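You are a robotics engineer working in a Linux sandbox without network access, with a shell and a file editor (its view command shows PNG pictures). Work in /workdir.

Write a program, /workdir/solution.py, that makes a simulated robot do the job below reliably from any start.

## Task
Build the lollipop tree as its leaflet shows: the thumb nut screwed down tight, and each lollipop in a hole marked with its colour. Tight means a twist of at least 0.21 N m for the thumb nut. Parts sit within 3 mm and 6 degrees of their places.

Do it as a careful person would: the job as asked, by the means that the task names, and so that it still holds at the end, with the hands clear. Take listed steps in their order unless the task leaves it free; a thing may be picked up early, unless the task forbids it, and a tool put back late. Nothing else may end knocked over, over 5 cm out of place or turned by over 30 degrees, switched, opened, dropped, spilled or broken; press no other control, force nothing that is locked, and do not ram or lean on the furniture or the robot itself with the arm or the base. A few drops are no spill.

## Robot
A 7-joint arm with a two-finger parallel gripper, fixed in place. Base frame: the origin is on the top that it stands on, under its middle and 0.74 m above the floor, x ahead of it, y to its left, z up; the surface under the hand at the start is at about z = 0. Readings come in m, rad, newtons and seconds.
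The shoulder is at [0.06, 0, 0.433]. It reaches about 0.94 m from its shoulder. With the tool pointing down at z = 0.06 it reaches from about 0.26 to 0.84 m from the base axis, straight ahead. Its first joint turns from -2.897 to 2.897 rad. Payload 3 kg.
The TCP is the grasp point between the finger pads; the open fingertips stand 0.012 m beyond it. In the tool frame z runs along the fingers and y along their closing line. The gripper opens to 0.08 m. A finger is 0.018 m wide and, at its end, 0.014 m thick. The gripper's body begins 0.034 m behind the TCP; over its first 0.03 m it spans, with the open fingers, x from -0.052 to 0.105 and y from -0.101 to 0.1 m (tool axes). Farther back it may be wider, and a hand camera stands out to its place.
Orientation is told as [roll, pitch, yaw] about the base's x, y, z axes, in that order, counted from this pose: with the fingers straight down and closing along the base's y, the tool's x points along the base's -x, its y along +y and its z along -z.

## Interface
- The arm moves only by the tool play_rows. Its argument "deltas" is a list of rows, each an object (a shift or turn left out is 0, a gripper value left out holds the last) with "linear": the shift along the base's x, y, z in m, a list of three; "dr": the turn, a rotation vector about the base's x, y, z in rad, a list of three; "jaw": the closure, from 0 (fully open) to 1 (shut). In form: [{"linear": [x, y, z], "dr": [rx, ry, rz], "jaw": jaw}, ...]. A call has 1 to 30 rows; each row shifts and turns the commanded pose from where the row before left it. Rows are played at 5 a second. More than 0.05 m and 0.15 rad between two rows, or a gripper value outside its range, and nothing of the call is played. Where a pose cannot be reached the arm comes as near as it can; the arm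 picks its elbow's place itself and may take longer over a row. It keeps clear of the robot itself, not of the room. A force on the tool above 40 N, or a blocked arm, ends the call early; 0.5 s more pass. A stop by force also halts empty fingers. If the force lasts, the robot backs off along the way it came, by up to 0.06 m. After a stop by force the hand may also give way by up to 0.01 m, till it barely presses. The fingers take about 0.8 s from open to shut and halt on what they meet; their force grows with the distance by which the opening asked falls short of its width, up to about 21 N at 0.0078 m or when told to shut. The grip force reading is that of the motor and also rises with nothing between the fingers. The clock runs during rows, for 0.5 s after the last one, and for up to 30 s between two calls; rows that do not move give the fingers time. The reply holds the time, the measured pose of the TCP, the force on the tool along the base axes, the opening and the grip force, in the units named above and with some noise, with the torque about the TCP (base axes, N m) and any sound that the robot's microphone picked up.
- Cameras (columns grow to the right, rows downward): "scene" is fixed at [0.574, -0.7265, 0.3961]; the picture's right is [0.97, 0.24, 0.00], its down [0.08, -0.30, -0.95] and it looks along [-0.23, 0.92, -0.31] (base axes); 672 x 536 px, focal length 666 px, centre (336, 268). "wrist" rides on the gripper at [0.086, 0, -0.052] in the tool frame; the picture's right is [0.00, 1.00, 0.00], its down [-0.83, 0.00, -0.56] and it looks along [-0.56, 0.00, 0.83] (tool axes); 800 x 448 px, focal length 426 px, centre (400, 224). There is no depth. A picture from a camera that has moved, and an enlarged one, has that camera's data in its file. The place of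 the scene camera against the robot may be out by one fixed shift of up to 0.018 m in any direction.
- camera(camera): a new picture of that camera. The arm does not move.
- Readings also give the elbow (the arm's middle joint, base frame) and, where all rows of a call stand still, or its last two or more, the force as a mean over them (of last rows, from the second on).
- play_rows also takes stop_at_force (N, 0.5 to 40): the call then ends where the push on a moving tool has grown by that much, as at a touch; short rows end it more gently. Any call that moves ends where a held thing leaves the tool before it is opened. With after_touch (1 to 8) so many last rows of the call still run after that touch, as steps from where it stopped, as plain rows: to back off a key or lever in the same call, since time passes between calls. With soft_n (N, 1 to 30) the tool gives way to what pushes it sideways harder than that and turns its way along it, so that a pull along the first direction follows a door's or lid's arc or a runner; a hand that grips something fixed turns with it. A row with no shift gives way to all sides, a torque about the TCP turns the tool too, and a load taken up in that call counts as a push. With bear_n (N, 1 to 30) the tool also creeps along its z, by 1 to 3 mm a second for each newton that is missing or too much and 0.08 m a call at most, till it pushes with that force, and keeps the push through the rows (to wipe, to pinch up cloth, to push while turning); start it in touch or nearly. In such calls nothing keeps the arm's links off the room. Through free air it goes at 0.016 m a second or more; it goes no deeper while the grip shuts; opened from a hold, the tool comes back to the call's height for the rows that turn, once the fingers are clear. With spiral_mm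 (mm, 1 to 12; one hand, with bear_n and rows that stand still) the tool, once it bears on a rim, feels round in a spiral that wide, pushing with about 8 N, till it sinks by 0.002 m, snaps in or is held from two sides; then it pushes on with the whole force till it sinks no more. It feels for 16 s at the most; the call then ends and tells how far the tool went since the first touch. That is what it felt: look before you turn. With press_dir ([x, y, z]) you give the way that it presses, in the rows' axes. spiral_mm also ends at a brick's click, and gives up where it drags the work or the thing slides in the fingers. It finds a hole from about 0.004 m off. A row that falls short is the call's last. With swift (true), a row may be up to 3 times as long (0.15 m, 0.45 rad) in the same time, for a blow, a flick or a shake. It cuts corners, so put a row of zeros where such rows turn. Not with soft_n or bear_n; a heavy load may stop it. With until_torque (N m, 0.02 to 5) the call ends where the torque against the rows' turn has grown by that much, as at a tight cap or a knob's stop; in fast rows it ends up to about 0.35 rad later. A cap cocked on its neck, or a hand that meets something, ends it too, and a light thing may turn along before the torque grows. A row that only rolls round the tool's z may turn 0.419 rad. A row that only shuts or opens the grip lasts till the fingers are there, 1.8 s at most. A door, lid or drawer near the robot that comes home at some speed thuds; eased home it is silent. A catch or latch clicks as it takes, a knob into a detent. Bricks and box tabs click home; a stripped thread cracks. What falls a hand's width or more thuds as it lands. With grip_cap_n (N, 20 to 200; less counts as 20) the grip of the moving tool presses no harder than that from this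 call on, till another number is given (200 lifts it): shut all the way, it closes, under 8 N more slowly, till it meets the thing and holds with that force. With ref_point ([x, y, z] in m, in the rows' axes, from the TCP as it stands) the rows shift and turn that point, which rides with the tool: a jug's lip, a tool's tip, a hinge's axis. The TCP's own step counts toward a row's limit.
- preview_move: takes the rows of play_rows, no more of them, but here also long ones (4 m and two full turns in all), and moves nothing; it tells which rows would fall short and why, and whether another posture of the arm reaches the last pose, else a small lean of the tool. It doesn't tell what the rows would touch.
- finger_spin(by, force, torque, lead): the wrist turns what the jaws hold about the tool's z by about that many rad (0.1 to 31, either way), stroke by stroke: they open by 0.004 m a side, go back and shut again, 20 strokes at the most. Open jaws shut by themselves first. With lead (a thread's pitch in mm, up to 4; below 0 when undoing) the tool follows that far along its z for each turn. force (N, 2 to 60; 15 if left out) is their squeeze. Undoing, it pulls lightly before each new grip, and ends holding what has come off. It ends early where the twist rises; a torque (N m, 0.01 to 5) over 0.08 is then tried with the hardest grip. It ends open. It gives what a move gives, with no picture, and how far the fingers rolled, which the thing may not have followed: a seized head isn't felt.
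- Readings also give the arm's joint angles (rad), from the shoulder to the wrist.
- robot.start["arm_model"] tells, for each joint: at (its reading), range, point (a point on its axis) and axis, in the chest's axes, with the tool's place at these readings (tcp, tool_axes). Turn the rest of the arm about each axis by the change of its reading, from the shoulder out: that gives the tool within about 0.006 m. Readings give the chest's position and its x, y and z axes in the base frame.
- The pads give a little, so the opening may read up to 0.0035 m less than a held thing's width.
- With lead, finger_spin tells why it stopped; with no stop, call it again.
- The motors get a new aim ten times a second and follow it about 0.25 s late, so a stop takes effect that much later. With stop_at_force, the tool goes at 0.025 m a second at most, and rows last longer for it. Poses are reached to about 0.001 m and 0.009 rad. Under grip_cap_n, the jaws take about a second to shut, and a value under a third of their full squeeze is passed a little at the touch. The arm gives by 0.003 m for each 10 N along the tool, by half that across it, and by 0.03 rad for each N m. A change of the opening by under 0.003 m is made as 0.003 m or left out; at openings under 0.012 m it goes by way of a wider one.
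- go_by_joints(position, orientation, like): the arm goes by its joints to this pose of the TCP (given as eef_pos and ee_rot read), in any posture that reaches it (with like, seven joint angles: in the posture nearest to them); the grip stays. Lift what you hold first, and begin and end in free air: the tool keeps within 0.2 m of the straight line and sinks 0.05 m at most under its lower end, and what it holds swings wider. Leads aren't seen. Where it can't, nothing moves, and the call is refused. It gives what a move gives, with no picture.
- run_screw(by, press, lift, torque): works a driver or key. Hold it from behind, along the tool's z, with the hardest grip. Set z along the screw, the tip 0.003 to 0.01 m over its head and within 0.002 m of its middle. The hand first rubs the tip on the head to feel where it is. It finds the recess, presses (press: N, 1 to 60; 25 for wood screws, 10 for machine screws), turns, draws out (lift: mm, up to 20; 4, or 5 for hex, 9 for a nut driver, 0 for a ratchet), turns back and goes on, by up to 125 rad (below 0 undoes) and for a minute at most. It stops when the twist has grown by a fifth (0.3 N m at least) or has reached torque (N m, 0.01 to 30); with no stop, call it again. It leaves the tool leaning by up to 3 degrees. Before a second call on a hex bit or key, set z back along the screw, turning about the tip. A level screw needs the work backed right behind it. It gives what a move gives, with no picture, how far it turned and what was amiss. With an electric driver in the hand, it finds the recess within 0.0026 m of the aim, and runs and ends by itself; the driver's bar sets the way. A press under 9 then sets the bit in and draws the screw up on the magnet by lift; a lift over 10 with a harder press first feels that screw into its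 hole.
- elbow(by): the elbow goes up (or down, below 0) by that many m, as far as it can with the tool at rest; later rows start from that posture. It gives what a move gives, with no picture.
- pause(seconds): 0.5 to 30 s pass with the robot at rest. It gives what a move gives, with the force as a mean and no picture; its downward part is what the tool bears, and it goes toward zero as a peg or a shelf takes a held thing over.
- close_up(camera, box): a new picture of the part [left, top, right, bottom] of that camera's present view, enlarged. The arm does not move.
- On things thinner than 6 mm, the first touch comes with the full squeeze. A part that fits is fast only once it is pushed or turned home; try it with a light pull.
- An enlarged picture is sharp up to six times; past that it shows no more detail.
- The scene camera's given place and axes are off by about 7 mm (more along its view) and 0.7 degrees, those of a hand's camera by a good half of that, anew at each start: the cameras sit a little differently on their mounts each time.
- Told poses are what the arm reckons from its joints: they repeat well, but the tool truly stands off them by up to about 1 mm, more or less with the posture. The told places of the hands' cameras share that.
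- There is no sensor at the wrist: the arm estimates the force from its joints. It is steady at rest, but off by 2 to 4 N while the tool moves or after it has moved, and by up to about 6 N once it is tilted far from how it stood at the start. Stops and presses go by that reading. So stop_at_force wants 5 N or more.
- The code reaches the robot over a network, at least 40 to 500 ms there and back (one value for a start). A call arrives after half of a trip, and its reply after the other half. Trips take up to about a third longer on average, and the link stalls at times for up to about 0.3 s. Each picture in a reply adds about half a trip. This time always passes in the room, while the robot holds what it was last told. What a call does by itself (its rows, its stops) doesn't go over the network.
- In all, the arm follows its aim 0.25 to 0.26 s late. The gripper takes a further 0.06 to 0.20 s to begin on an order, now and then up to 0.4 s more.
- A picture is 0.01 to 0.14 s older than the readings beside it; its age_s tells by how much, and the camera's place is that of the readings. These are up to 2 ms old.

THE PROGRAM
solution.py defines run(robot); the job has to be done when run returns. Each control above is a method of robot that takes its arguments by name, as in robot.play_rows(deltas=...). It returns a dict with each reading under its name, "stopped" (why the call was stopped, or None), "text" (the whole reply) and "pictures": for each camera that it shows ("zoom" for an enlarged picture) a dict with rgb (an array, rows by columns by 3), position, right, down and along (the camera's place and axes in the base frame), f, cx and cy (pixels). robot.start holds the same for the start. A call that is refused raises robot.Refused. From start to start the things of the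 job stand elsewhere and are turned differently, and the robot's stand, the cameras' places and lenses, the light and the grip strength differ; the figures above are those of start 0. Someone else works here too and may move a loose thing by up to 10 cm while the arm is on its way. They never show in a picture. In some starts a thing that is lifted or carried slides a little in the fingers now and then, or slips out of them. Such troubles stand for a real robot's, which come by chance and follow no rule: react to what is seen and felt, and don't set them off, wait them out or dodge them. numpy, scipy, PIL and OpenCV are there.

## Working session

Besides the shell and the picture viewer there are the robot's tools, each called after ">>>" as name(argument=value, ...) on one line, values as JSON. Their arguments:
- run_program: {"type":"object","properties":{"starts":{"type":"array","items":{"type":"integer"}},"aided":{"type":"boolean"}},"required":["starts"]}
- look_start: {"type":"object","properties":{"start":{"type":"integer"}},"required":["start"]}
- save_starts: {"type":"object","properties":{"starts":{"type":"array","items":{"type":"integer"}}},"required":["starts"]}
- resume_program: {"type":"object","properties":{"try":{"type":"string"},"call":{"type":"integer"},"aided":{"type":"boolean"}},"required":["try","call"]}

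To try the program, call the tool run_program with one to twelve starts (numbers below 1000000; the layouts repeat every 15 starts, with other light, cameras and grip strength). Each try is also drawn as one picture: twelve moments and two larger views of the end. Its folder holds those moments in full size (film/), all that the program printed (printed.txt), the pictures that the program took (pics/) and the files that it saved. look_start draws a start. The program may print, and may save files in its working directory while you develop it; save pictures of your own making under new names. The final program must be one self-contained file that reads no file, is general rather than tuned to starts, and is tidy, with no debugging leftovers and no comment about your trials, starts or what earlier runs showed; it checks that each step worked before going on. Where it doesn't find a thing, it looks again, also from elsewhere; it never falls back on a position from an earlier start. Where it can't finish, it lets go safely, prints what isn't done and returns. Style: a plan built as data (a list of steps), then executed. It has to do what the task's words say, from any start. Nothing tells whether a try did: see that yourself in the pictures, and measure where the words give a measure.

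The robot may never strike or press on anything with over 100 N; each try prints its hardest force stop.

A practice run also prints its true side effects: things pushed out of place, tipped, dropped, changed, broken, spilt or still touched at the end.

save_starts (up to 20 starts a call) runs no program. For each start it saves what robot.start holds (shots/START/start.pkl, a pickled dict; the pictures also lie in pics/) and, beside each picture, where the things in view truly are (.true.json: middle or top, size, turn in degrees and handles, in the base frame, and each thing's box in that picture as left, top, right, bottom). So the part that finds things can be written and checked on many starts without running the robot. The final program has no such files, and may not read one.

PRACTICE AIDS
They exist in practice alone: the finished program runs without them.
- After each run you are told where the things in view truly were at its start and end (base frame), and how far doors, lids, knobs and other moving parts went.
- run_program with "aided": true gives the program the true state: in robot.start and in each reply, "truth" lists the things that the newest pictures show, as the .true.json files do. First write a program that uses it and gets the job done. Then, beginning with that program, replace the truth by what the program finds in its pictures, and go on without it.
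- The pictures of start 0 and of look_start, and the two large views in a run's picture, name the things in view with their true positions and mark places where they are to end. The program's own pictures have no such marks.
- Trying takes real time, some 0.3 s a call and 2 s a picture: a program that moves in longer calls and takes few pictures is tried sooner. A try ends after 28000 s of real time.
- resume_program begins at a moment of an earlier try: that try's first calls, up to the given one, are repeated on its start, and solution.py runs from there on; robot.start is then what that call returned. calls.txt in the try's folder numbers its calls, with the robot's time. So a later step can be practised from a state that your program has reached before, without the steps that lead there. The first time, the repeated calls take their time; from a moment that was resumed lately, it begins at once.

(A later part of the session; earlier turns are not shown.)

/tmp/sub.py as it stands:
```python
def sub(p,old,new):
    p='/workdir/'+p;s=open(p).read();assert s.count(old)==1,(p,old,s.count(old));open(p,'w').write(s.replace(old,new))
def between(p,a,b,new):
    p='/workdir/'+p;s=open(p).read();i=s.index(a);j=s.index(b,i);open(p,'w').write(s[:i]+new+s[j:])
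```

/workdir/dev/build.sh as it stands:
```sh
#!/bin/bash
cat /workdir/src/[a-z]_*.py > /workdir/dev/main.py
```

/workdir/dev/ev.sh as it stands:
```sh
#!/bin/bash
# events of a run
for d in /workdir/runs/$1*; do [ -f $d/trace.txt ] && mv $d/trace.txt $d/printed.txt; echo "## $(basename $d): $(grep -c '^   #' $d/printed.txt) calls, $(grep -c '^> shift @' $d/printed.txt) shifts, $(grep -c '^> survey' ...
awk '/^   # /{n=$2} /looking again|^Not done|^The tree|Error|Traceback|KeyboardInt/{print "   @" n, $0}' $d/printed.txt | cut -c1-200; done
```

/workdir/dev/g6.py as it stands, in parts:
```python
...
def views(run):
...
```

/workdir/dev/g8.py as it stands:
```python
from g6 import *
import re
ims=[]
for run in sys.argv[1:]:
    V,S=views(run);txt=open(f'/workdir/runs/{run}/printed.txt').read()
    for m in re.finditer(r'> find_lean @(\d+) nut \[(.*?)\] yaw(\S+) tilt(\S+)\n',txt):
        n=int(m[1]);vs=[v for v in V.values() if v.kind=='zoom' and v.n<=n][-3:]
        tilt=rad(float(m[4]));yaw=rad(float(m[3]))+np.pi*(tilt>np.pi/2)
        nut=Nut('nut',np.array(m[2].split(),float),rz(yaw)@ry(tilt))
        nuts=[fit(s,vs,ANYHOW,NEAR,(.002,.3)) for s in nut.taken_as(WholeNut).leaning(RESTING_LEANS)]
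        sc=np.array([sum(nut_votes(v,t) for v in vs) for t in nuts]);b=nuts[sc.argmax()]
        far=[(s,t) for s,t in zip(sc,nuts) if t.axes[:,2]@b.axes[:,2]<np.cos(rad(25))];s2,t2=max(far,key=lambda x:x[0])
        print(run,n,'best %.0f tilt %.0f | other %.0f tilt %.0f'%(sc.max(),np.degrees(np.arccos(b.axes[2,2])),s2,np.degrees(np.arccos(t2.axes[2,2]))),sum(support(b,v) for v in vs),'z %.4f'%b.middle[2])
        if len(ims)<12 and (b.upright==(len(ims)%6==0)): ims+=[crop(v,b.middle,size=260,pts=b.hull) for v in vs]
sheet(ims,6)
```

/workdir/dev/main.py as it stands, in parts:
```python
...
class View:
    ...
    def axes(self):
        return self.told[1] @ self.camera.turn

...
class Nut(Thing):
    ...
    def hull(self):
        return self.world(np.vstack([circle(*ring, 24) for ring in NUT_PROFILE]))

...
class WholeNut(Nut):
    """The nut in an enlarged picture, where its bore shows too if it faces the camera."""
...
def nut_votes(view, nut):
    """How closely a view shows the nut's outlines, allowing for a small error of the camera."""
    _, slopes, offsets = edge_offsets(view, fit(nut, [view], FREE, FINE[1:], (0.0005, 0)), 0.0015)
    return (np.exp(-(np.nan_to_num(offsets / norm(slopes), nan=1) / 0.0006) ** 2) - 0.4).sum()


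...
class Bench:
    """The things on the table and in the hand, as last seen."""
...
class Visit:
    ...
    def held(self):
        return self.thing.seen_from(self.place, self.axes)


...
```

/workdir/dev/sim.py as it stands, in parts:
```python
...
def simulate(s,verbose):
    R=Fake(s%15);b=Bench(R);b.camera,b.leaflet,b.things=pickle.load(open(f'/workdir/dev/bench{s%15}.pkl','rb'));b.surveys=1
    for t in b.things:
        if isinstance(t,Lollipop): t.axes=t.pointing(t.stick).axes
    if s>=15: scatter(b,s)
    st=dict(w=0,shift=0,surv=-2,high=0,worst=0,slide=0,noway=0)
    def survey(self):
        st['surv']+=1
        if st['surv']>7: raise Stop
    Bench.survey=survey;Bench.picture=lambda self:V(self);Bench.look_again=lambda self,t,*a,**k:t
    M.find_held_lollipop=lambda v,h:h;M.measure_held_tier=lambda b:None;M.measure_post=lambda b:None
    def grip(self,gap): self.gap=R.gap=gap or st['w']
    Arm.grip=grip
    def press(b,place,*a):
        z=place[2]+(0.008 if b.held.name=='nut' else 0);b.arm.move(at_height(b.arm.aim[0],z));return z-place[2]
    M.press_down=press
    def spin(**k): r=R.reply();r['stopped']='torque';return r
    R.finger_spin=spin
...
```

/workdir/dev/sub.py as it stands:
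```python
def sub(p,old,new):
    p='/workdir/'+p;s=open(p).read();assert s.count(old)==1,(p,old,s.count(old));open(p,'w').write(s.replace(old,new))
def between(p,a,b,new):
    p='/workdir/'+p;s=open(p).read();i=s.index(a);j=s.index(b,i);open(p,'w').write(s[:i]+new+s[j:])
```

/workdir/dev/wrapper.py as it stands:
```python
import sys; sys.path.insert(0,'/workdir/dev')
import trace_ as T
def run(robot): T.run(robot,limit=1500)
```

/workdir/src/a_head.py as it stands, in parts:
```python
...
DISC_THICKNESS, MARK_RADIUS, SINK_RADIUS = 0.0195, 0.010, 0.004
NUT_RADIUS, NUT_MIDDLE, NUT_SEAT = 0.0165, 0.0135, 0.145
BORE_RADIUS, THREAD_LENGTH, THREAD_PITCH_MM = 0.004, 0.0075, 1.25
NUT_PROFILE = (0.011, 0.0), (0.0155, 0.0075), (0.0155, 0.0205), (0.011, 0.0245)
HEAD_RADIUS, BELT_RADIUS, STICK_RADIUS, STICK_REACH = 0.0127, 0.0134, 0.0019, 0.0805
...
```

View /workdir/dev/t.png

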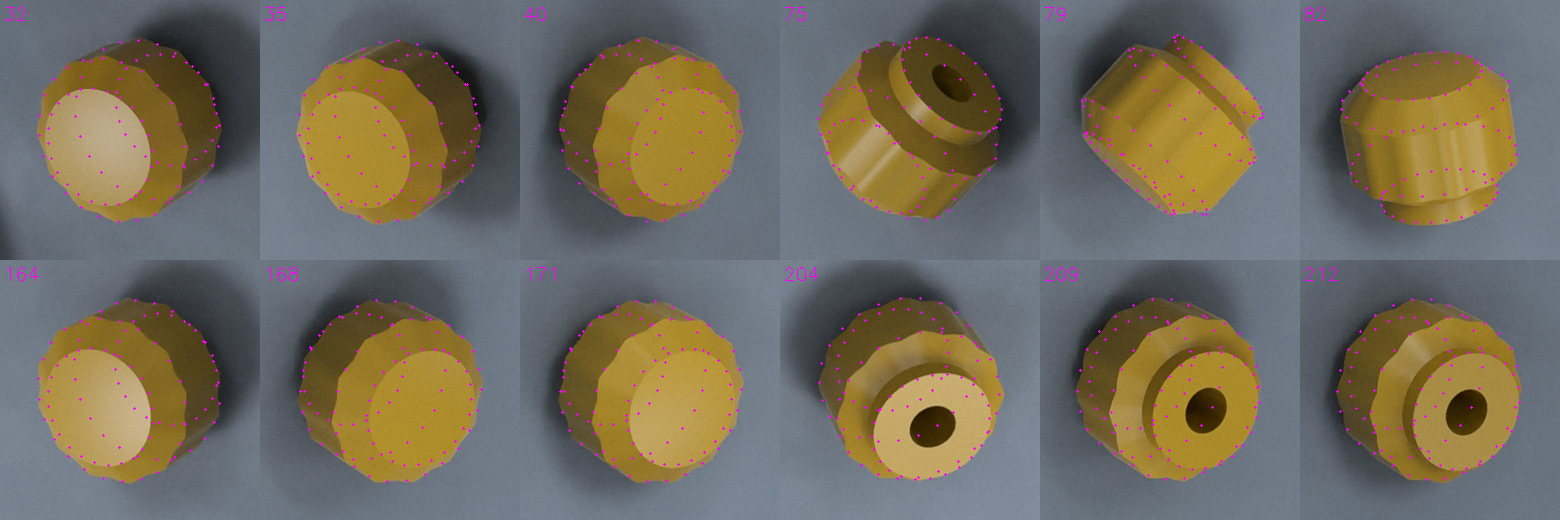

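```bash
cd /workdir/dev; export OMP_NUM_THREADS=1 OPENBLAS_NUM_THREADS=1; python3 - <<'EOF'
from sub import *
sub('src/a_head.py','(0.0155, 0.0075), (0.0155, 0.0205), (0.011, 0.0245)','(0.0155, 0.0068), (0.0155, 0.0197), (0.011, 0.0238)')
sub('src/a_head.py','0.0165, 0.0135, 0.145','0.0165, 0.013, 0.145')
sub('dev/sim.py','Bench.survey=survey;','Bench.survey=survey;Bench.inspect_nut=lambda *a:None;')
sub('dev/sim.py',"0.008 if b.held.name=='nut'","0.0075 if b.held.name=='nut'")
sub('dev/sim.py',"r['stopped']='torque';","r['stopped']='torque';r['finger_gap']=.039;")
EOF
./build.sh; python3 g8.py 025_start0 025_start7
(python3 sim.py 0 0 1 2 3 4 5 6 7 15 16 17 18 19 20 21 > /tmp/simA.txt 2>&1 &) ; (python3 sim.py 0 8 9 10 11 12 13 14 22 23 24 25 26 27 28 29 > /tmp/simB.txt 2>&1 &) ; sleep 500; cat /tmp/simA.txt /tmp/simB.txt
```

```text
025_start0 40 best 113 tilt 3 | other 80 tilt 179 [288 288] z 0.0125
025_start0 82 best 88 tilt 89 | other 61 tilt 55 [312 312] z 0.0145
025_start0 123 best 147 tilt 180 | other 98 tilt 1 [360 360] z 0.0109
025_start0 147 best 62 tilt 90 | other 58 tilt 12 [287 288] z 0.0151
025_start0 171 best 131 tilt 0 | other 102 tilt 180 [288 288] z 0.0120
025_start0 212 best 154 tilt 180 | other 107 tilt 1 [360 360] z 0.0113
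025_start0 236 best 96 tilt 88 | other 37 tilt 18 [311 312] z 0.0144
025_start0 263 best 112 tilt 3 | other 81 tilt 176 [288 288] z 0.0114
025_start7 40 best 116 tilt 1 | other 80 tilt 179 [288 288] z 0.0125
025_start7 83 best 66 tilt 91 | other 54 tilt 32 [311 312] z 0.0149
025_start7 122 best 159 tilt 179 | other 114 tilt 1 [360 360] z 0.0116
025_start7 146 best 64 tilt 88 | other 46 tilt 83 [291 312] z 0.0144
025_start7 170 best 134 tilt 1 | other 103 tilt 178 [288 288] z 0.0124
025_start7 207 best 92 tilt 88 | other 50 tilt 41 [309 312] z 0.0153
025_start7 231 best 135 tilt 1 | other 104 tilt 179 [288 288] z 0.0123
The tree is built.
0 ok shift 8 surv 0 high 2 worst 2.45 slide 1 noway 0 calls 264 67s
The tree is built.
1 ok shift 6 surv 0 high 4 worst 0.806 slide 1 noway 0 calls 246 61s
The tree is built.
2 ok shift 7 surv 0 high 5 worst 1.07 slide 1 noway 0 calls 239 54s
The tree is built.
3 ok shift 7 surv 0 high 6 worst 0.819 slide 1 noway 0 calls 262 48s
The tree is built.
4 ok shift 10 surv 0 high 1 worst 1.04 slide 0 noway 0 calls 278 70s
The tree is built.
5 ok shift 4 surv 0 high 4 worst 1 slide 0 noway 0 calls 230 34s
The tree is built.
6 ok shift 9 surv 0 high 3 worst 1.03 slide 1 noway 0 calls 260 60s
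The tree is built.
7 ok shift 7 surv 0 high 6 worst 0.792 slide 1 noway 0 calls 241 44s
The tree is built.
8 ok shift 6 surv 0 high 6 worst 0.921 slide 0 noway 0 calls 233 41s
room round the foot: there is no free way; looking again
The tree is built.
9 ok shift 7 surv 1 high 4 worst 0.983 slide 1 noway 2 calls 245 60s
The tree is built.
10 ok shift 7 surv 0 high 4 worst 1.32 slide 1 noway 0 calls 237 51s
The tree is built.
11 ok shift 7 surv 0 high 5 worst 0.67 slide 1 noway 0 calls 255 51s
The tree is built.
12 ok shift 8 surv 0 high 6 worst 0.896 slide 2 noway 0 calls 266 70s
The tree is built.
13 ok shift 7 surv 0 high 5 worst 1.03 slide 1 noway 0 calls 251 52s
The tree is built.
14 ok shift 6 surv 0 high 5 worst 0.846 slide 1 noway 0 calls 239 42s
The tree is built.
22 ok shift 4 surv 0 high 3 worst 4.77 slide 0 noway 1 calls 216 49s
The tree is built.
23 ok shift 7 surv 0 high 5 worst 1.27 slide 0 noway 0 calls 250 49s
```

```bash
cd /workdir/dev; export OMP_NUM_THREADS=1 OPENBLAS_NUM_THREADS=1; cat > g9.py <<'EOF'
from g6 import *
import re, main as M
from scipy.optimize import minimize
C=[]
for run in ('025_start0','025_start3','025_start7'):
    V,S=views(run);txt=open(f'/workdir/runs/{run}/printed.txt').read()
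    for m in re.finditer(r'> find_lean @(\d+) .*\n< find_lean nut \[(.*?)\] yaw(\S+) tilt(\S+)',txt):
        n=int(m[1]);vs=[v for v in V.values() if v.kind=='zoom' and v.n<=n][-3:]
        tilt=rad(float(m[4]));yaw=rad(float(m[3]))+np.pi*(tilt>np.pi/2)
        C.append((WholeNut('nut',np.array(m[2].split(),float),rz(yaw)@ry(tilt)),vs))
def f(x,show=False):
    r0,R,z1,z2,H,r1=x*1e-3;M.NUT_PROFILE=((r0,0),(R,z1),(R,z2),(r1,H));tot=0
    for n,vs in C:
        t=fit(n,vs,ANYHOW,NEAR[1:],(.002,.1));s=sum(nut_votes(v,t) for v in vs);tot+=s
        if show: print('%.0f:%.0f:%.4f'%(np.degrees(np.arccos(t.axes[2,2])),s,t.hull[:,2].min()),end=' ')
    return -tot
x0=np.array([11,15.5,7.5,20.5,24.5,11.]);print(f(x0,1))
r=minimize(f,x0,method='Nelder-Mead',options=dict(initial_simplex=np.vstack([x0,x0+np.diag([.5,.3,-.7,.7,1.2,-.7])]),maxfev=250));print(r.x,f(r.x,1))
EOF
python3 g9.py; cat /tmp/simA.txt /tmp/simB.txt | grep -v "^The tree" | tail -n +9
```

```text
0:113:-0.0011 90:129:-0.0007 180:151:-0.0004 89:104:-0.0004 0:134:-0.0018 180:156:0.0001 90:134:-0.0008 3:111:-0.0028 1:134:-0.0016 89:116:-0.0004 180:146:0.0000 91:121:-0.0007 47:111:-0.0014 1:124:-0.0016 94:103:-0.0008 0:135:-0.0017 1:115:-0.0014 91:112:-0.0005 179:163:0.0003 89:116:-0.0009 1:135:-0.0015 89:120:-0.0003 1:136:-0.0016 -2921.179222876252
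2:115:-0.0011 91:141:-0.0009 180:155:-0.0011 90:126:-0.0005 0:137:-0.0014 180:164:-0.0007 90:146:-0.0008 2:118:-0.0023 1:140:-0.0011 89:142:-0.0004 180:149:-0.0007 91:138:-0.0008 47:124:-0.0015 0:128:-0.0012 89:141:-0.0007 1:139:-0.0014 1:117:-0.0012 90:135:-0.0004 179:168:-0.0005 91:139:-0.0012 0:139:-0.0009 90:141:-0.0003 1:141:-0.0011 [10.9277 15.5855  7.0462 20.1223 25.1501 10.772 ] -3182.739451647617
15 ok shift 9 surv 0 high 6 worst 1.2 slide 2 noway 0 calls 272 89s
16 ok shift 6 surv 0 high 4 worst 1.04 slide 1 noway 0 calls 247 112s
8 ok shift 6 surv 0 high 6 worst 0.921 slide 0 noway 0 calls 233 41s
room round the foot: there is no free way; looking again
9 ok shift 7 surv 1 high 4 worst 0.983 slide 1 noway 2 calls 245 60s
10 ok shift 7 surv 0 high 4 worst 1.32 slide 1 noway 0 calls 237 51s
11 ok shift 7 surv 0 high 5 worst 0.67 slide 1 noway 0 calls 255 51s
12 ok shift 8 surv 0 high 6 worst 0.896 slide 2 noway 0 calls 266 70s
13 ok shift 7 surv 0 high 5 worst 1.03 slide 1 noway 0 calls 251 52s
14 ok shift 6 surv 0 high 5 worst 0.846 slide 1 noway 0 calls 239 42s
22 ok shift 4 surv 0 high 3 worst 4.77 slide 0 noway 1 calls 216 49s
23 ok shift 7 surv 0 high 5 worst 1.27 slide 0 noway 0 calls 250 49s
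24 ok shift 5 surv 0 high 2 worst 1 slide 0 noway 0 calls 216 45s
25 ok shift 6 surv 0 high 3 worst 2.16 slide 1 noway 0 calls 229 88s
26 ok shift 8 surv 0 high 5 worst 0.975 slide 1 noway 0 calls 259 102s
```

```bash
cd /workdir/dev; python3 - <<'EOF'
from sub import *
sub('src/a_head.py','(0.0155, 0.0068), (0.0155, 0.0197), (0.011, 0.0238)','(0.0156, 0.007), (0.0156, 0.0201), (0.0108, 0.0252)')
EOF
./build.sh; cp wrapper.py ../solution.py; sleep 420; cat /tmp/simA.txt /tmp/simB.txt | grep -v "^The tree" | grep -v "^[0-9] \|^1[0-4] "
```

```text
15 ok shift 9 surv 0 high 6 worst 1.2 slide 2 noway 0 calls 272 89s
16 ok shift 6 surv 0 high 4 worst 1.04 slide 1 noway 0 calls 247 112s
17 ok shift 7 surv 0 high 4 worst 0.975 slide 1 noway 2 calls 247 89s
18 ok shift 21 surv 0 high 4 worst 1.07 slide 1 noway 0 calls 343 111s
19 ok shift 11 surv 0 high 3 worst 1.04 slide 0 noway 0 calls 277 74s
20 ok shift 6 surv 0 high 3 worst 1.02 slide 0 noway 2 calls 230 44s
21 ok shift 7 surv 0 high 3 worst 2.29 slide 1 noway 0 calls 248 55s
room round the foot: there is no free way; looking again
22 ok shift 4 surv 0 high 3 worst 4.77 slide 0 noway 1 calls 216 49s
23 ok shift 7 surv 0 high 5 worst 1.27 slide 0 noway 0 calls 250 49s
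24 ok shift 5 surv 0 high 2 worst 1 slide 0 noway 0 calls 216 45s
25 ok shift 6 surv 0 high 3 worst 2.16 slide 1 noway 0 calls 229 88s
26 ok shift 8 surv 0 high 5 worst 0.975 slide 1 noway 0 calls 259 102s
27 ok shift 8 surv 0 high 8 worst 0.822 slide 1 noway 0 calls 242 56s
28 ok shift 7 surv 0 high 4 worst 1.33 slide 1 noway 2 calls 244 72s
29 ok shift 6 surv 0 high 7 worst 1.36 slide 0 noway 0 calls 234 57s
```

>>> run_program(starts=[49,55,56,57,58,59])

```text
start 49: the program ran to its end; ended at 1197 s after 590 calls; force stops 0; side effects: none; picture: runs/026_start49/film.png
truly, at the start (base frame, m): lollipop tree foot middle [0.385, -0.06, 0.079], turned -135.0 degrees; large tier middle [0.476, 0.154, 0.03], turned -144.0 degrees; small tier middle [0.217, -0.083, 0.025], turned -134.0 degrees; red lollipop middle [0.339, -0.16, 0.008], turned -109.0 degrees; yellow lollipop middle [0.834, -0.035, 0.008], turned -150.0 degrees; red lollipop middle [0.089, -0.371, 0.009], turned -42.0 degrees; yellow lollipop middle [0.51, -0.187, 0.008], turned 69.0 degrees; yellow lollipop middle [0.523, -0.109, 0.008], turned 56.0 degrees; red lollipop middle [0.762, -0.048, 0.008], turned 137.0 degrees; yellow lollipop middle [0.422, -0.224, 0.008], turned -148.0 degrees; green lollipop middle [0.045, -0.165, 0.009], turned -161.0 degrees; green lollipop middle [0.126, -0.217, 0.008], turned -48.0 degrees; green lollipop middle [0.658, -0.031, 0.008], turned -7.0 degrees; thumb nut middle [0.391, -0.482, 0.013], turned -132.0 degrees; lollipop tree leaflet middle [0.6, -0.275, 0.133], turned -135.0 degrees; wide lollipop block middle [0.251, -0.279, 0.014], turned -135.0 degrees
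truly, at the end (base frame, m): lollipop tree foot middle [0.385, -0.061, 0.079], turned -135.0 degrees; large tier middle [0.384, -0.061, 0.065], turned 135.0 degrees; small tier middle [0.385, -0.061, 0.12], turned -135.0 degrees; red lollipop middle [0.439, -0.117, 0.085], turned 98.0 degrees; yellow lollipop middle [0.463, -0.062, 0.085], turned -157.0 degrees; red lollipop middle [0.329, -0.117, 0.085], turned -123.0 degrees; yellow lollipop middle [0.385, -0.138, 0.085], turned -52.0 degrees; red lollipop middle [0.33, -0.008, 0.085], turned 113.0 degrees; yellow lollipop middle [0.385, 0.015, 0.085], turned 75.0 degrees; red lollipop middle [0.44, -0.006, 0.085], turned 7.0 degrees; yellow lollipop middle [0.307, -0.059, 0.085], turned -135.0 degrees; green lollipop middle [0.424, -0.063, 0.145], turned -59.0 degrees; green lollipop middle [0.348, -0.063, 0.145], turned 33.0 degrees; green lollipop middle [0.385, -0.023, 0.145], turned 68.0 degrees; green lollipop middle [0.387, -0.097, 0.145], turned -90.0 degrees; thumb nut middle [0.385, -0.061, 0.158], turned -138.0 degrees
The tree is built.

start 55: the program ran to its end; ended at 1055 s after 540 calls; force stops 0; side effects: none; picture: runs/026_start55/film.png
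truly, at the start (base frame, m): lollipop tree foot middle [0.421, 0.016, 0.079], turned -48.0 degrees; large tier middle [0.234, 0.145, 0.03], turned -40.0 degrees; small tier middle [0.265, -0.109, 0.025], turned 34.0 degrees; red lollipop middle [0.705, -0.033, 0.008], turned -49.0 degrees; yellow lollipop middle [0.155, 0.302, 0.008], turned -112.0 degrees; red lollipop middle [0.431, -0.321, 0.008], turned -53.0 degrees; yellow lollipop middle [0.795, -0.073, 0.008], turned -176.0 degrees; red lollipop middle [0.495, -0.1, 0.008], turned -56.0 degrees; yellow lollipop middle [0.747, -0.118, 0.008], turned -138.0 degrees; red lollipop middle [0.268, 0.404, 0.008], turned 163.0 degrees; yellow lollipop middle [0.736, -0.274, 0.008], turned 34.0 degrees; green lollipop middle [0.543, -0.267, 0.009], turned -60.0 degrees; green lollipop middle [0.488, 0.154, 0.009], turned 146.0 degrees; green lollipop middle [0.442, -0.204, 0.009], turned -120.0 degrees; green lollipop middle [0.551, 0.074, 0.009], turned -122.0 degrees; thumb nut middle [0.636, 0.045, 0.013], turned 34.0 degrees
truly, at the end (base frame, m): lollipop tree foot middle [0.441, 0.016, 0.079], turned -48.0 degrees; large tier middle [0.442, 0.016, 0.065], turned -138.0 degrees; small tier middle [0.442, 0.016, 0.12], turned 42.0 degrees; red lollipop middle [0.501, 0.069, 0.085], turned 38.0 degrees; yellow lollipop middle [0.365, 0.023, 0.085], turned -178.0 degrees; red lollipop middle [0.383, -0.038, 0.085], turned -98.0 degrees; yellow lollipop middle [0.52, 0.014, 0.085], turned -7.0 degrees; red lollipop middle [0.39, 0.076, 0.085], turned 90.0 degrees; yellow lollipop middle [0.436, -0.063, 0.085], turned -97.0 degrees; red lollipop middle [0.491, -0.04, 0.085], turned -60.0 degrees; yellow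 lollipop middle [0.447, 0.095, 0.085], turned 60.0 degrees; green lollipop middle [0.477, 0.015, 0.145], turned -27.0 degrees; green lollipop middle [0.444, 0.057, 0.145], turned 96.0 degrees; green lollipop middle [0.441, -0.024, 0.145], turned 68.0 degrees; green lollipop middle [0.404, 0.016, 0.145], turned -170.0 degrees; thumb nut middle [0.441, 0.016, 0.158], turned 74.0 degrees
The tree is built.

start 56: the program ran to its end; ended at 1115 s after 554 calls; force stops 1, the hardest at 40 N; side effects: none; picture: runs/026_start56/film.png
truly, at the start (base frame, m): lollipop tree foot middle [0.289, -0.264, 0.079], turned -79.0 degrees; large tier middle [0.293, -0.036, 0.03], turned -80.0 degrees; small tier middle [0.114, -0.422, 0.025], turned -131.0 degrees; red lollipop middle [0.133, -0.582, 0.009], turned 141.0 degrees; yellow lollipop middle [0.527, 0.096, 0.008], turned 128.0 degrees; red lollipop middle [0.267, -0.397, 0.008], turned -86.0 degrees; yellow lollipop middle [0.535, -0.543, 0.008], turned -72.0 degrees; red lollipop middle [0.412, -0.27, 0.008], turned -18.0 degrees; yellow lollipop middle [0.465, -0.403, 0.008], turned -56.0 degrees; red lollipop middle [0.547, -0.004, 0.008], turned -49.0 degrees; yellow lollipop middle [0.245, -0.475, 0.008], turned -114.0 degrees; green lollipop middle [0.255, -0.668, 0.008], turned -130.0 degrees; green lollipop middle [0.317, -0.504, 0.031], turned -70.0 degrees; green lollipop middle [0.435, -0.63, 0.009], turned 46.0 degrees; green lollipop middle [0.467, -0.24, 0.009], turned 106.0 degrees; thumb nut middle [0.108, -0.307, 0.013], turned -142.0 degrees
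truly, at the end (base frame, m): lollipop tree foot middle [0.289, -0.264, 0.079], turned -78.0 degrees; large tier middle [0.289, -0.264, 0.065], turned -79.0 degrees; small tier middle [0.289, -0.264, 0.12], turned -78.0 degrees; red lollipop middle [0.302, -0.339, 0.085], turned 62.0 degrees; yellow lollipop middle [0.248, -0.329, 0.085], turned -105.0 degrees; red lollipop middle [0.214, -0.279, 0.085], turned -164.0 degrees; yellow lollipop middle [0.334, -0.199, 0.085], turned 22.0 degrees; red lollipop middle [0.367, -0.25, 0.085], turned -158.0 degrees; yellow lollipop middle [0.353, -0.309, 0.085], turned -37.0 degrees; red lollipop middle [0.273, -0.191, 0.085], turned 98.0 degrees; yellow lollipop middle [0.223, -0.222, 0.085], turned 165.0 degrees; green lollipop middle [0.313, -0.232, 0.145], turned -1.0 degrees; green lollipop middle [0.267, -0.297, 0.145], turned -75.0 degrees; green lollipop middle [0.322, -0.287, 0.145], turned -19.0 degrees; green lollipop middle [0.259, -0.242, 0.145], turned 67.0 degrees; thumb nut middle [0.289, -0.264, 0.158], turned -118.0 degrees
The tree is built.

start 57: the program ran to its end; ended at 1285 s after 590 calls; force stops 0; side effects: none; picture: runs/026_start57/film.png
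truly, at the start (base frame, m): lollipop tree foot middle [0.292, -0.161, 0.079], turned -95.0 degrees; large tier middle [0.247, 0.035, 0.03], turned -94.0 degrees; small tier middle [0.112, -0.295, 0.025], turned 31.0 degrees; red lollipop middle [0.188, -0.542, 0.008], turned -92.0 degrees; yellow lollipop middle [0.491, 0.063, 0.008], turned 152.0 degrees; red lollipop middle [0.27, -0.307, 0.008], turned -31.0 degrees; yellow lollipop middle [0.491, -0.314, 0.008], turned -29.0 degrees; red lollipop middle [0.452, -0.083, 0.008], turned 144.0 degrees; yellow lollipop middle [0.425, -0.288, 0.008], turned -105.0 degrees; red lollipop middle [0.486, -0.184, 0.008], turned -66.0 degrees; yellow lollipop middle [0.449, -0.337, 0.008], turned 29.0 degrees; green lollipop middle [0.169, -0.431, 0.008], turned -165.0 degrees; green lollipop middle [0.477, -0.13, 0.008], turned 19.0 degrees; green lollipop middle [0.41, -0.179, 0.008], turned 37.0 degrees; green lollipop middle [0.383, 0.217, 0.009], turned -142.0 degrees; thumb nut middle [0.482, -0.472, 0.013], turned -169.0 degrees
truly, at the end (base frame, m): lollipop tree foot middle [0.361, -0.224, 0.079], turned -111.0 degrees; large tier middle [0.361, -0.224, 0.065], turned -111.0 degrees; small tier middle [0.36, -0.224, 0.12], turned 69.0 degrees; red lollipop middle [0.434, -0.254, 0.085], turned -30.0 degrees; yellow lollipop middle [0.392, -0.297, 0.085], turned -75.0 degrees; red lollipop middle [0.391, -0.153, 0.085], turned 67.0 degrees; yellow lollipop middle [0.292, -0.253, 0.085], turned 113.0 degrees; red lollipop middle [0.333, -0.297, 0.085], turned -113.0 degrees; yellow lollipop middle [0.33, -0.151, 0.085], turned 105.0 degrees; red lollipop middle [0.286, -0.195, 0.085], turned -158.0 degrees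; yellow lollipop middle [0.432, -0.191, 0.085], turned -29.0 degrees; green lollipop middle [0.376, -0.259, 0.145], turned -83.0 degrees; green lollipop middle [0.345, -0.189, 0.145], turned -45.0 degrees; green lollipop middle [0.326, -0.237, 0.145], turned -128.0 degrees; green lollipop middle [0.398, -0.208, 0.145], turned -16.0 degrees; thumb nut middle [0.361, -0.224, 0.158], turned -141.0 degrees
The tree is built.

start 58: the program ran to its end; ended at 1074 s after 556 calls; force stops 0; side effects: none; picture: runs/026_start58/film.png
truly, at the start (base frame, m): lollipop tree foot middle [0.414, 0.032, 0.079], turned -45.0 degrees; large tier middle [0.251, 0.139, 0.03], turned -43.0 degrees; small tier middle [0.585, -0.312, 0.025], turned 66.0 degrees; red lollipop middle [0.585, 0.059, 0.008], turned -46.0 degrees; yellow lollipop middle [0.438, 0.249, 0.008], turned 8.0 degrees; red lollipop middle [0.775, -0.012, 0.008], turned -17.0 degrees; yellow lollipop middle [0.528, 0.135, 0.008], turned 58.0 degrees; red lollipop middle [0.208, 0.413, 0.008], turned -152.0 degrees; yellow lollipop middle [0.655, -0.221, 0.008], turned 68.0 degrees; red lollipop middle [0.336, 0.387, 0.008], turned 93.0 degrees; yellow lollipop middle [0.476, -0.114, 0.008], turned 26.0 degrees; green lollipop middle [0.513, -0.088, 0.008], turned -109.0 degrees; green lollipop middle [0.469, -0.267, 0.009], turned 15.0 degrees; green lollipop middle [0.37, -0.146, 0.008], turned 88.0 degrees; green lollipop middle [0.47, 0.173, 0.008], turned -15.0 degrees; thumb nut middle [0.237, -0.157, 0.013], turned -157.0 degrees
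truly, at the end (base frame, m): lollipop tree foot middle [0.449, 0.012, 0.079], turned -60.0 degrees; large tier middle [0.449, 0.013, 0.065], turned -150.0 degrees; small tier middle [0.449, 0.013, 0.12], turned 120.0 degrees; red lollipop middle [0.381, -0.028, 0.085], turned -112.0 degrees; yellow lollipop middle [0.526, -0.008, 0.085], turned -22.0 degrees; red lollipop middle [0.489, -0.056, 0.085], turned -38.0 degrees; yellow lollipop middle [0.428, -0.064, 0.085], turned -136.0 degrees; red lollipop middle [0.41, 0.079, 0.085], turned 68.0 degrees; yellow lollipop middle [0.469, 0.089, 0.085], turned 69.0 degrees; red lollipop middle [0.516, 0.049, 0.085], turned -7.0 degrees; yellow lollipop middle [0.372, 0.032, 0.085], turned 128.0 degrees; green lollipop middle [0.412, 0.02, 0.145], turned -68.0 degrees; green lollipop middle [0.486, 0.003, 0.145], turned 147.0 degrees; green lollipop middle [0.461, 0.051, 0.145], turned 52.0 degrees; green lollipop middle [0.437, -0.025, 0.145], turned 27.0 degrees; thumb nut middle [0.449, 0.012, 0.158], turned 156.0 degrees
The tree is built.

start 59: the program ran to its end; ended at 2434 s after 1275 calls; force stops 1, the hardest at 40 N; side effects: lol block tipped; lol block on the floor; lol red on the floor; picture: runs/026_start59/film.png
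truly, at the start (base frame, m): lollipop tree foot middle [0.354, 0.098, 0.079], turned -25.0 degrees; large tier middle [0.498, 0.265, 0.03], turned -145.0 degrees; small tier middle [0.222, -0.05, 0.025], turned 20.0 degrees; red lollipop middle [0.278, -0.288, 0.052], turned -17.0 degrees; yellow lollipop middle [0.795, 0.243, 0.008], turned 46.0 degrees; red lollipop middle [0.435, -0.26, 0.008], turned -124.0 degrees; yellow lollipop middle [0.381, -0.362, 0.008], turned -103.0 degrees; red lollipop middle [0.507, -0.146, 0.008], turned -120.0 degrees; yellow lollipop middle [0.488, -0.174, 0.008], turned -107.0 degrees; red lollipop middle [0.795, 0.065, 0.008], turned -12.0 degrees; yellow lollipop middle [0.334, -0.424, 0.008], turned 155.0 degrees; green lollipop middle [0.446, -0.067, 0.008], turned -11.0 degrees; green lollipop middle [0.118, -0.197, 0.008], turned -62.0 degrees; green lollipop middle [0.524, 0.019, 0.008], turned 26.0 degrees; green lollipop middle [0.591, -0.07, 0.008], turned -36.0 degrees; thumb nut middle [0.384, -0.286, 0.013], turned 123.0 degrees
truly, at the end (base frame, m): lollipop tree foot middle [0.452, 0.073, 0.079], turned -12.0 degrees; large tier middle [0.452, 0.073, 0.065], turned 168.0 degrees; small tier middle [0.452, 0.073, 0.12], turned -12.0 degrees; yellow lollipop middle [0.409, 0.14, 0.085], turned 121.0 degrees; red lollipop middle [0.467, 0.148, 0.085], turned 113.0 degrees; yellow lollipop middle [0.388, 0.032, 0.085], turned 128.0 degrees; red lollipop middle [0.436, -0.005, 0.085], turned -105.0 degrees; yellow lollipop middle [0.496, 0.007, 0.085], turned 60.0 degrees; red lollipop middle [0.374, 0.088, 0.085], turned 135.0 degrees; yellow lollipop middle [0.452, -0.517, 0.009], turned -54.0 degrees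; green lollipop middle [0.472, 0.039, 0.145], turned -26.0 degrees; green lollipop middle [0.486, 0.092, 0.145], turned 3.0 degrees; green lollipop middle [0.419, 0.054, 0.145], turned 3.0 degrees; green lollipop middle [0.115, 0.016, 0.009], turned -37.0 degrees; thumb nut middle [0.452, 0.073, 0.158], turned -81.0 degrees
Not done: green lollipop 4 in its hole; red lollipop 4 in its hole; yellow lollipop 4 in its hole
```

```bash
cd /workdir/dev; ./ev.sh 026 | cut -c1-150
```

```text
## 026_start49: 590 calls, 11 shifts, 4 surveys, 1 misses
   @113 room round the foot: the red lollipop is not where it was; looking again
   @189 the thumb nut screwed down: the arm was stopped on its way; looking again
   @590 The tree is built.
## 026_start55: 540 calls, 7 shifts, 4 surveys, 2 misses
   @53 room round the foot: the green lollipop is not where it was; looking again
   @135 room round the foot: the green lollipop is not where it was; looking again
   @540 The tree is built.
## 026_start56: 554 calls, 6 shifts, 5 surveys, 6 misses
   @74 room round the foot: the red lollipop is not where it was; looking again
   @113 room round the foot: the green lollipop is not where it was; looking again
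   @348 red lollipop 2 in its hole: the red lollipop is not where it was; looking again
   @554 The tree is built.
## 026_start57: 590 calls, 8 shifts, 4 surveys, 1 misses
   @126 room round the foot: the yellow lollipop is not where it was; looking again
   @206 the large tier on the post: the hand was stopped on its way out; looking again
   @590 The tree is built.
## 026_start58: 556 calls, 7 shifts, 4 surveys, 3 misses
   @50 room round the foot: the green lollipop is not where it was; looking again
   @253 green lollipop 3 in its hole: the green lollipop is not where it was; looking again
   @556 The tree is built.
## 026_start59: 1275 calls, 8 shifts, 24 surveys, 4 misses
   @254 red lollipop 1 in its hole: the hand was stopped on its way out; looking again
   @285 red lollipop 1 in its hole: the arm was stopped on its way; looking again
   @318 red lollipop 1 in its hole: the arm was stopped on its way; looking again
   @369 red lollipop 1 in its hole: the arm was stopped on its way; looking again
   @371 the parts found: the arm was stopped on its way; looking again
   @409 green lollipop 4 in its hole: no green lollipop or no hole for it was found; looking again
   @444 green lollipop 4 in its hole: no green lollipop or no hole for it was found; looking again
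   @479 green lollipop 4 in its hole: no green lollipop or no hole for it was found; looking again
   @513 green lollipop 4 in its hole: no green lollipop or no hole for it was found; looking again
   @548 green lollipop 4 in its hole: no green lollipop or no hole for it was found; looking again
   @583 green lollipop 4 in its hole: no green lollipop or no hole for it was found; looking again
   @628 red lollipop 1 in its hole: the arm was stopped on its way; looking again
   @780 red lollipop 4 in its hole: no red lollipop or no hole for it was found; looking again
   @816 red lollipop 4 in its hole: no red lollipop or no hole for it was found; looking again
   @850 red lollipop 4 in its hole: no red lollipop or no hole for it was found; looking again
   @885 red lollipop 4 in its hole: no red lollipop or no hole for it was found; looking again
   @920 red lollipop 4 in its hole: no red lollipop or no hole for it was found; looking again
   @954 red lollipop 4 in its hole: no red lollipop or no hole for it was found; looking again
   @1063 yellow lollipop 4 in its hole: no yellow lollipop or no hole for it was found; looking again
   @1102 yellow lollipop 4 in its hole: no yellow lollipop or no hole for it was found; looking again
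   @1136 yellow lollipop 4 in its hole: no yellow lollipop or no hole for it was found; looking again
   @1171 yellow lollipop 4 in its hole: no yellow lollipop or no hole for it was found; looking again
   @1206 yellow lollipop 4 in its hole: no yellow lollipop or no hole for it was found; looking again
   @1240 yellow lollipop 4 in its hole: no yellow lollipop or no hole for it was found; looking again
   @1275 Not done: green lollipop 4 in its hole; red lollipop 4 in its hole; yellow lollipop 4 in its hole
```

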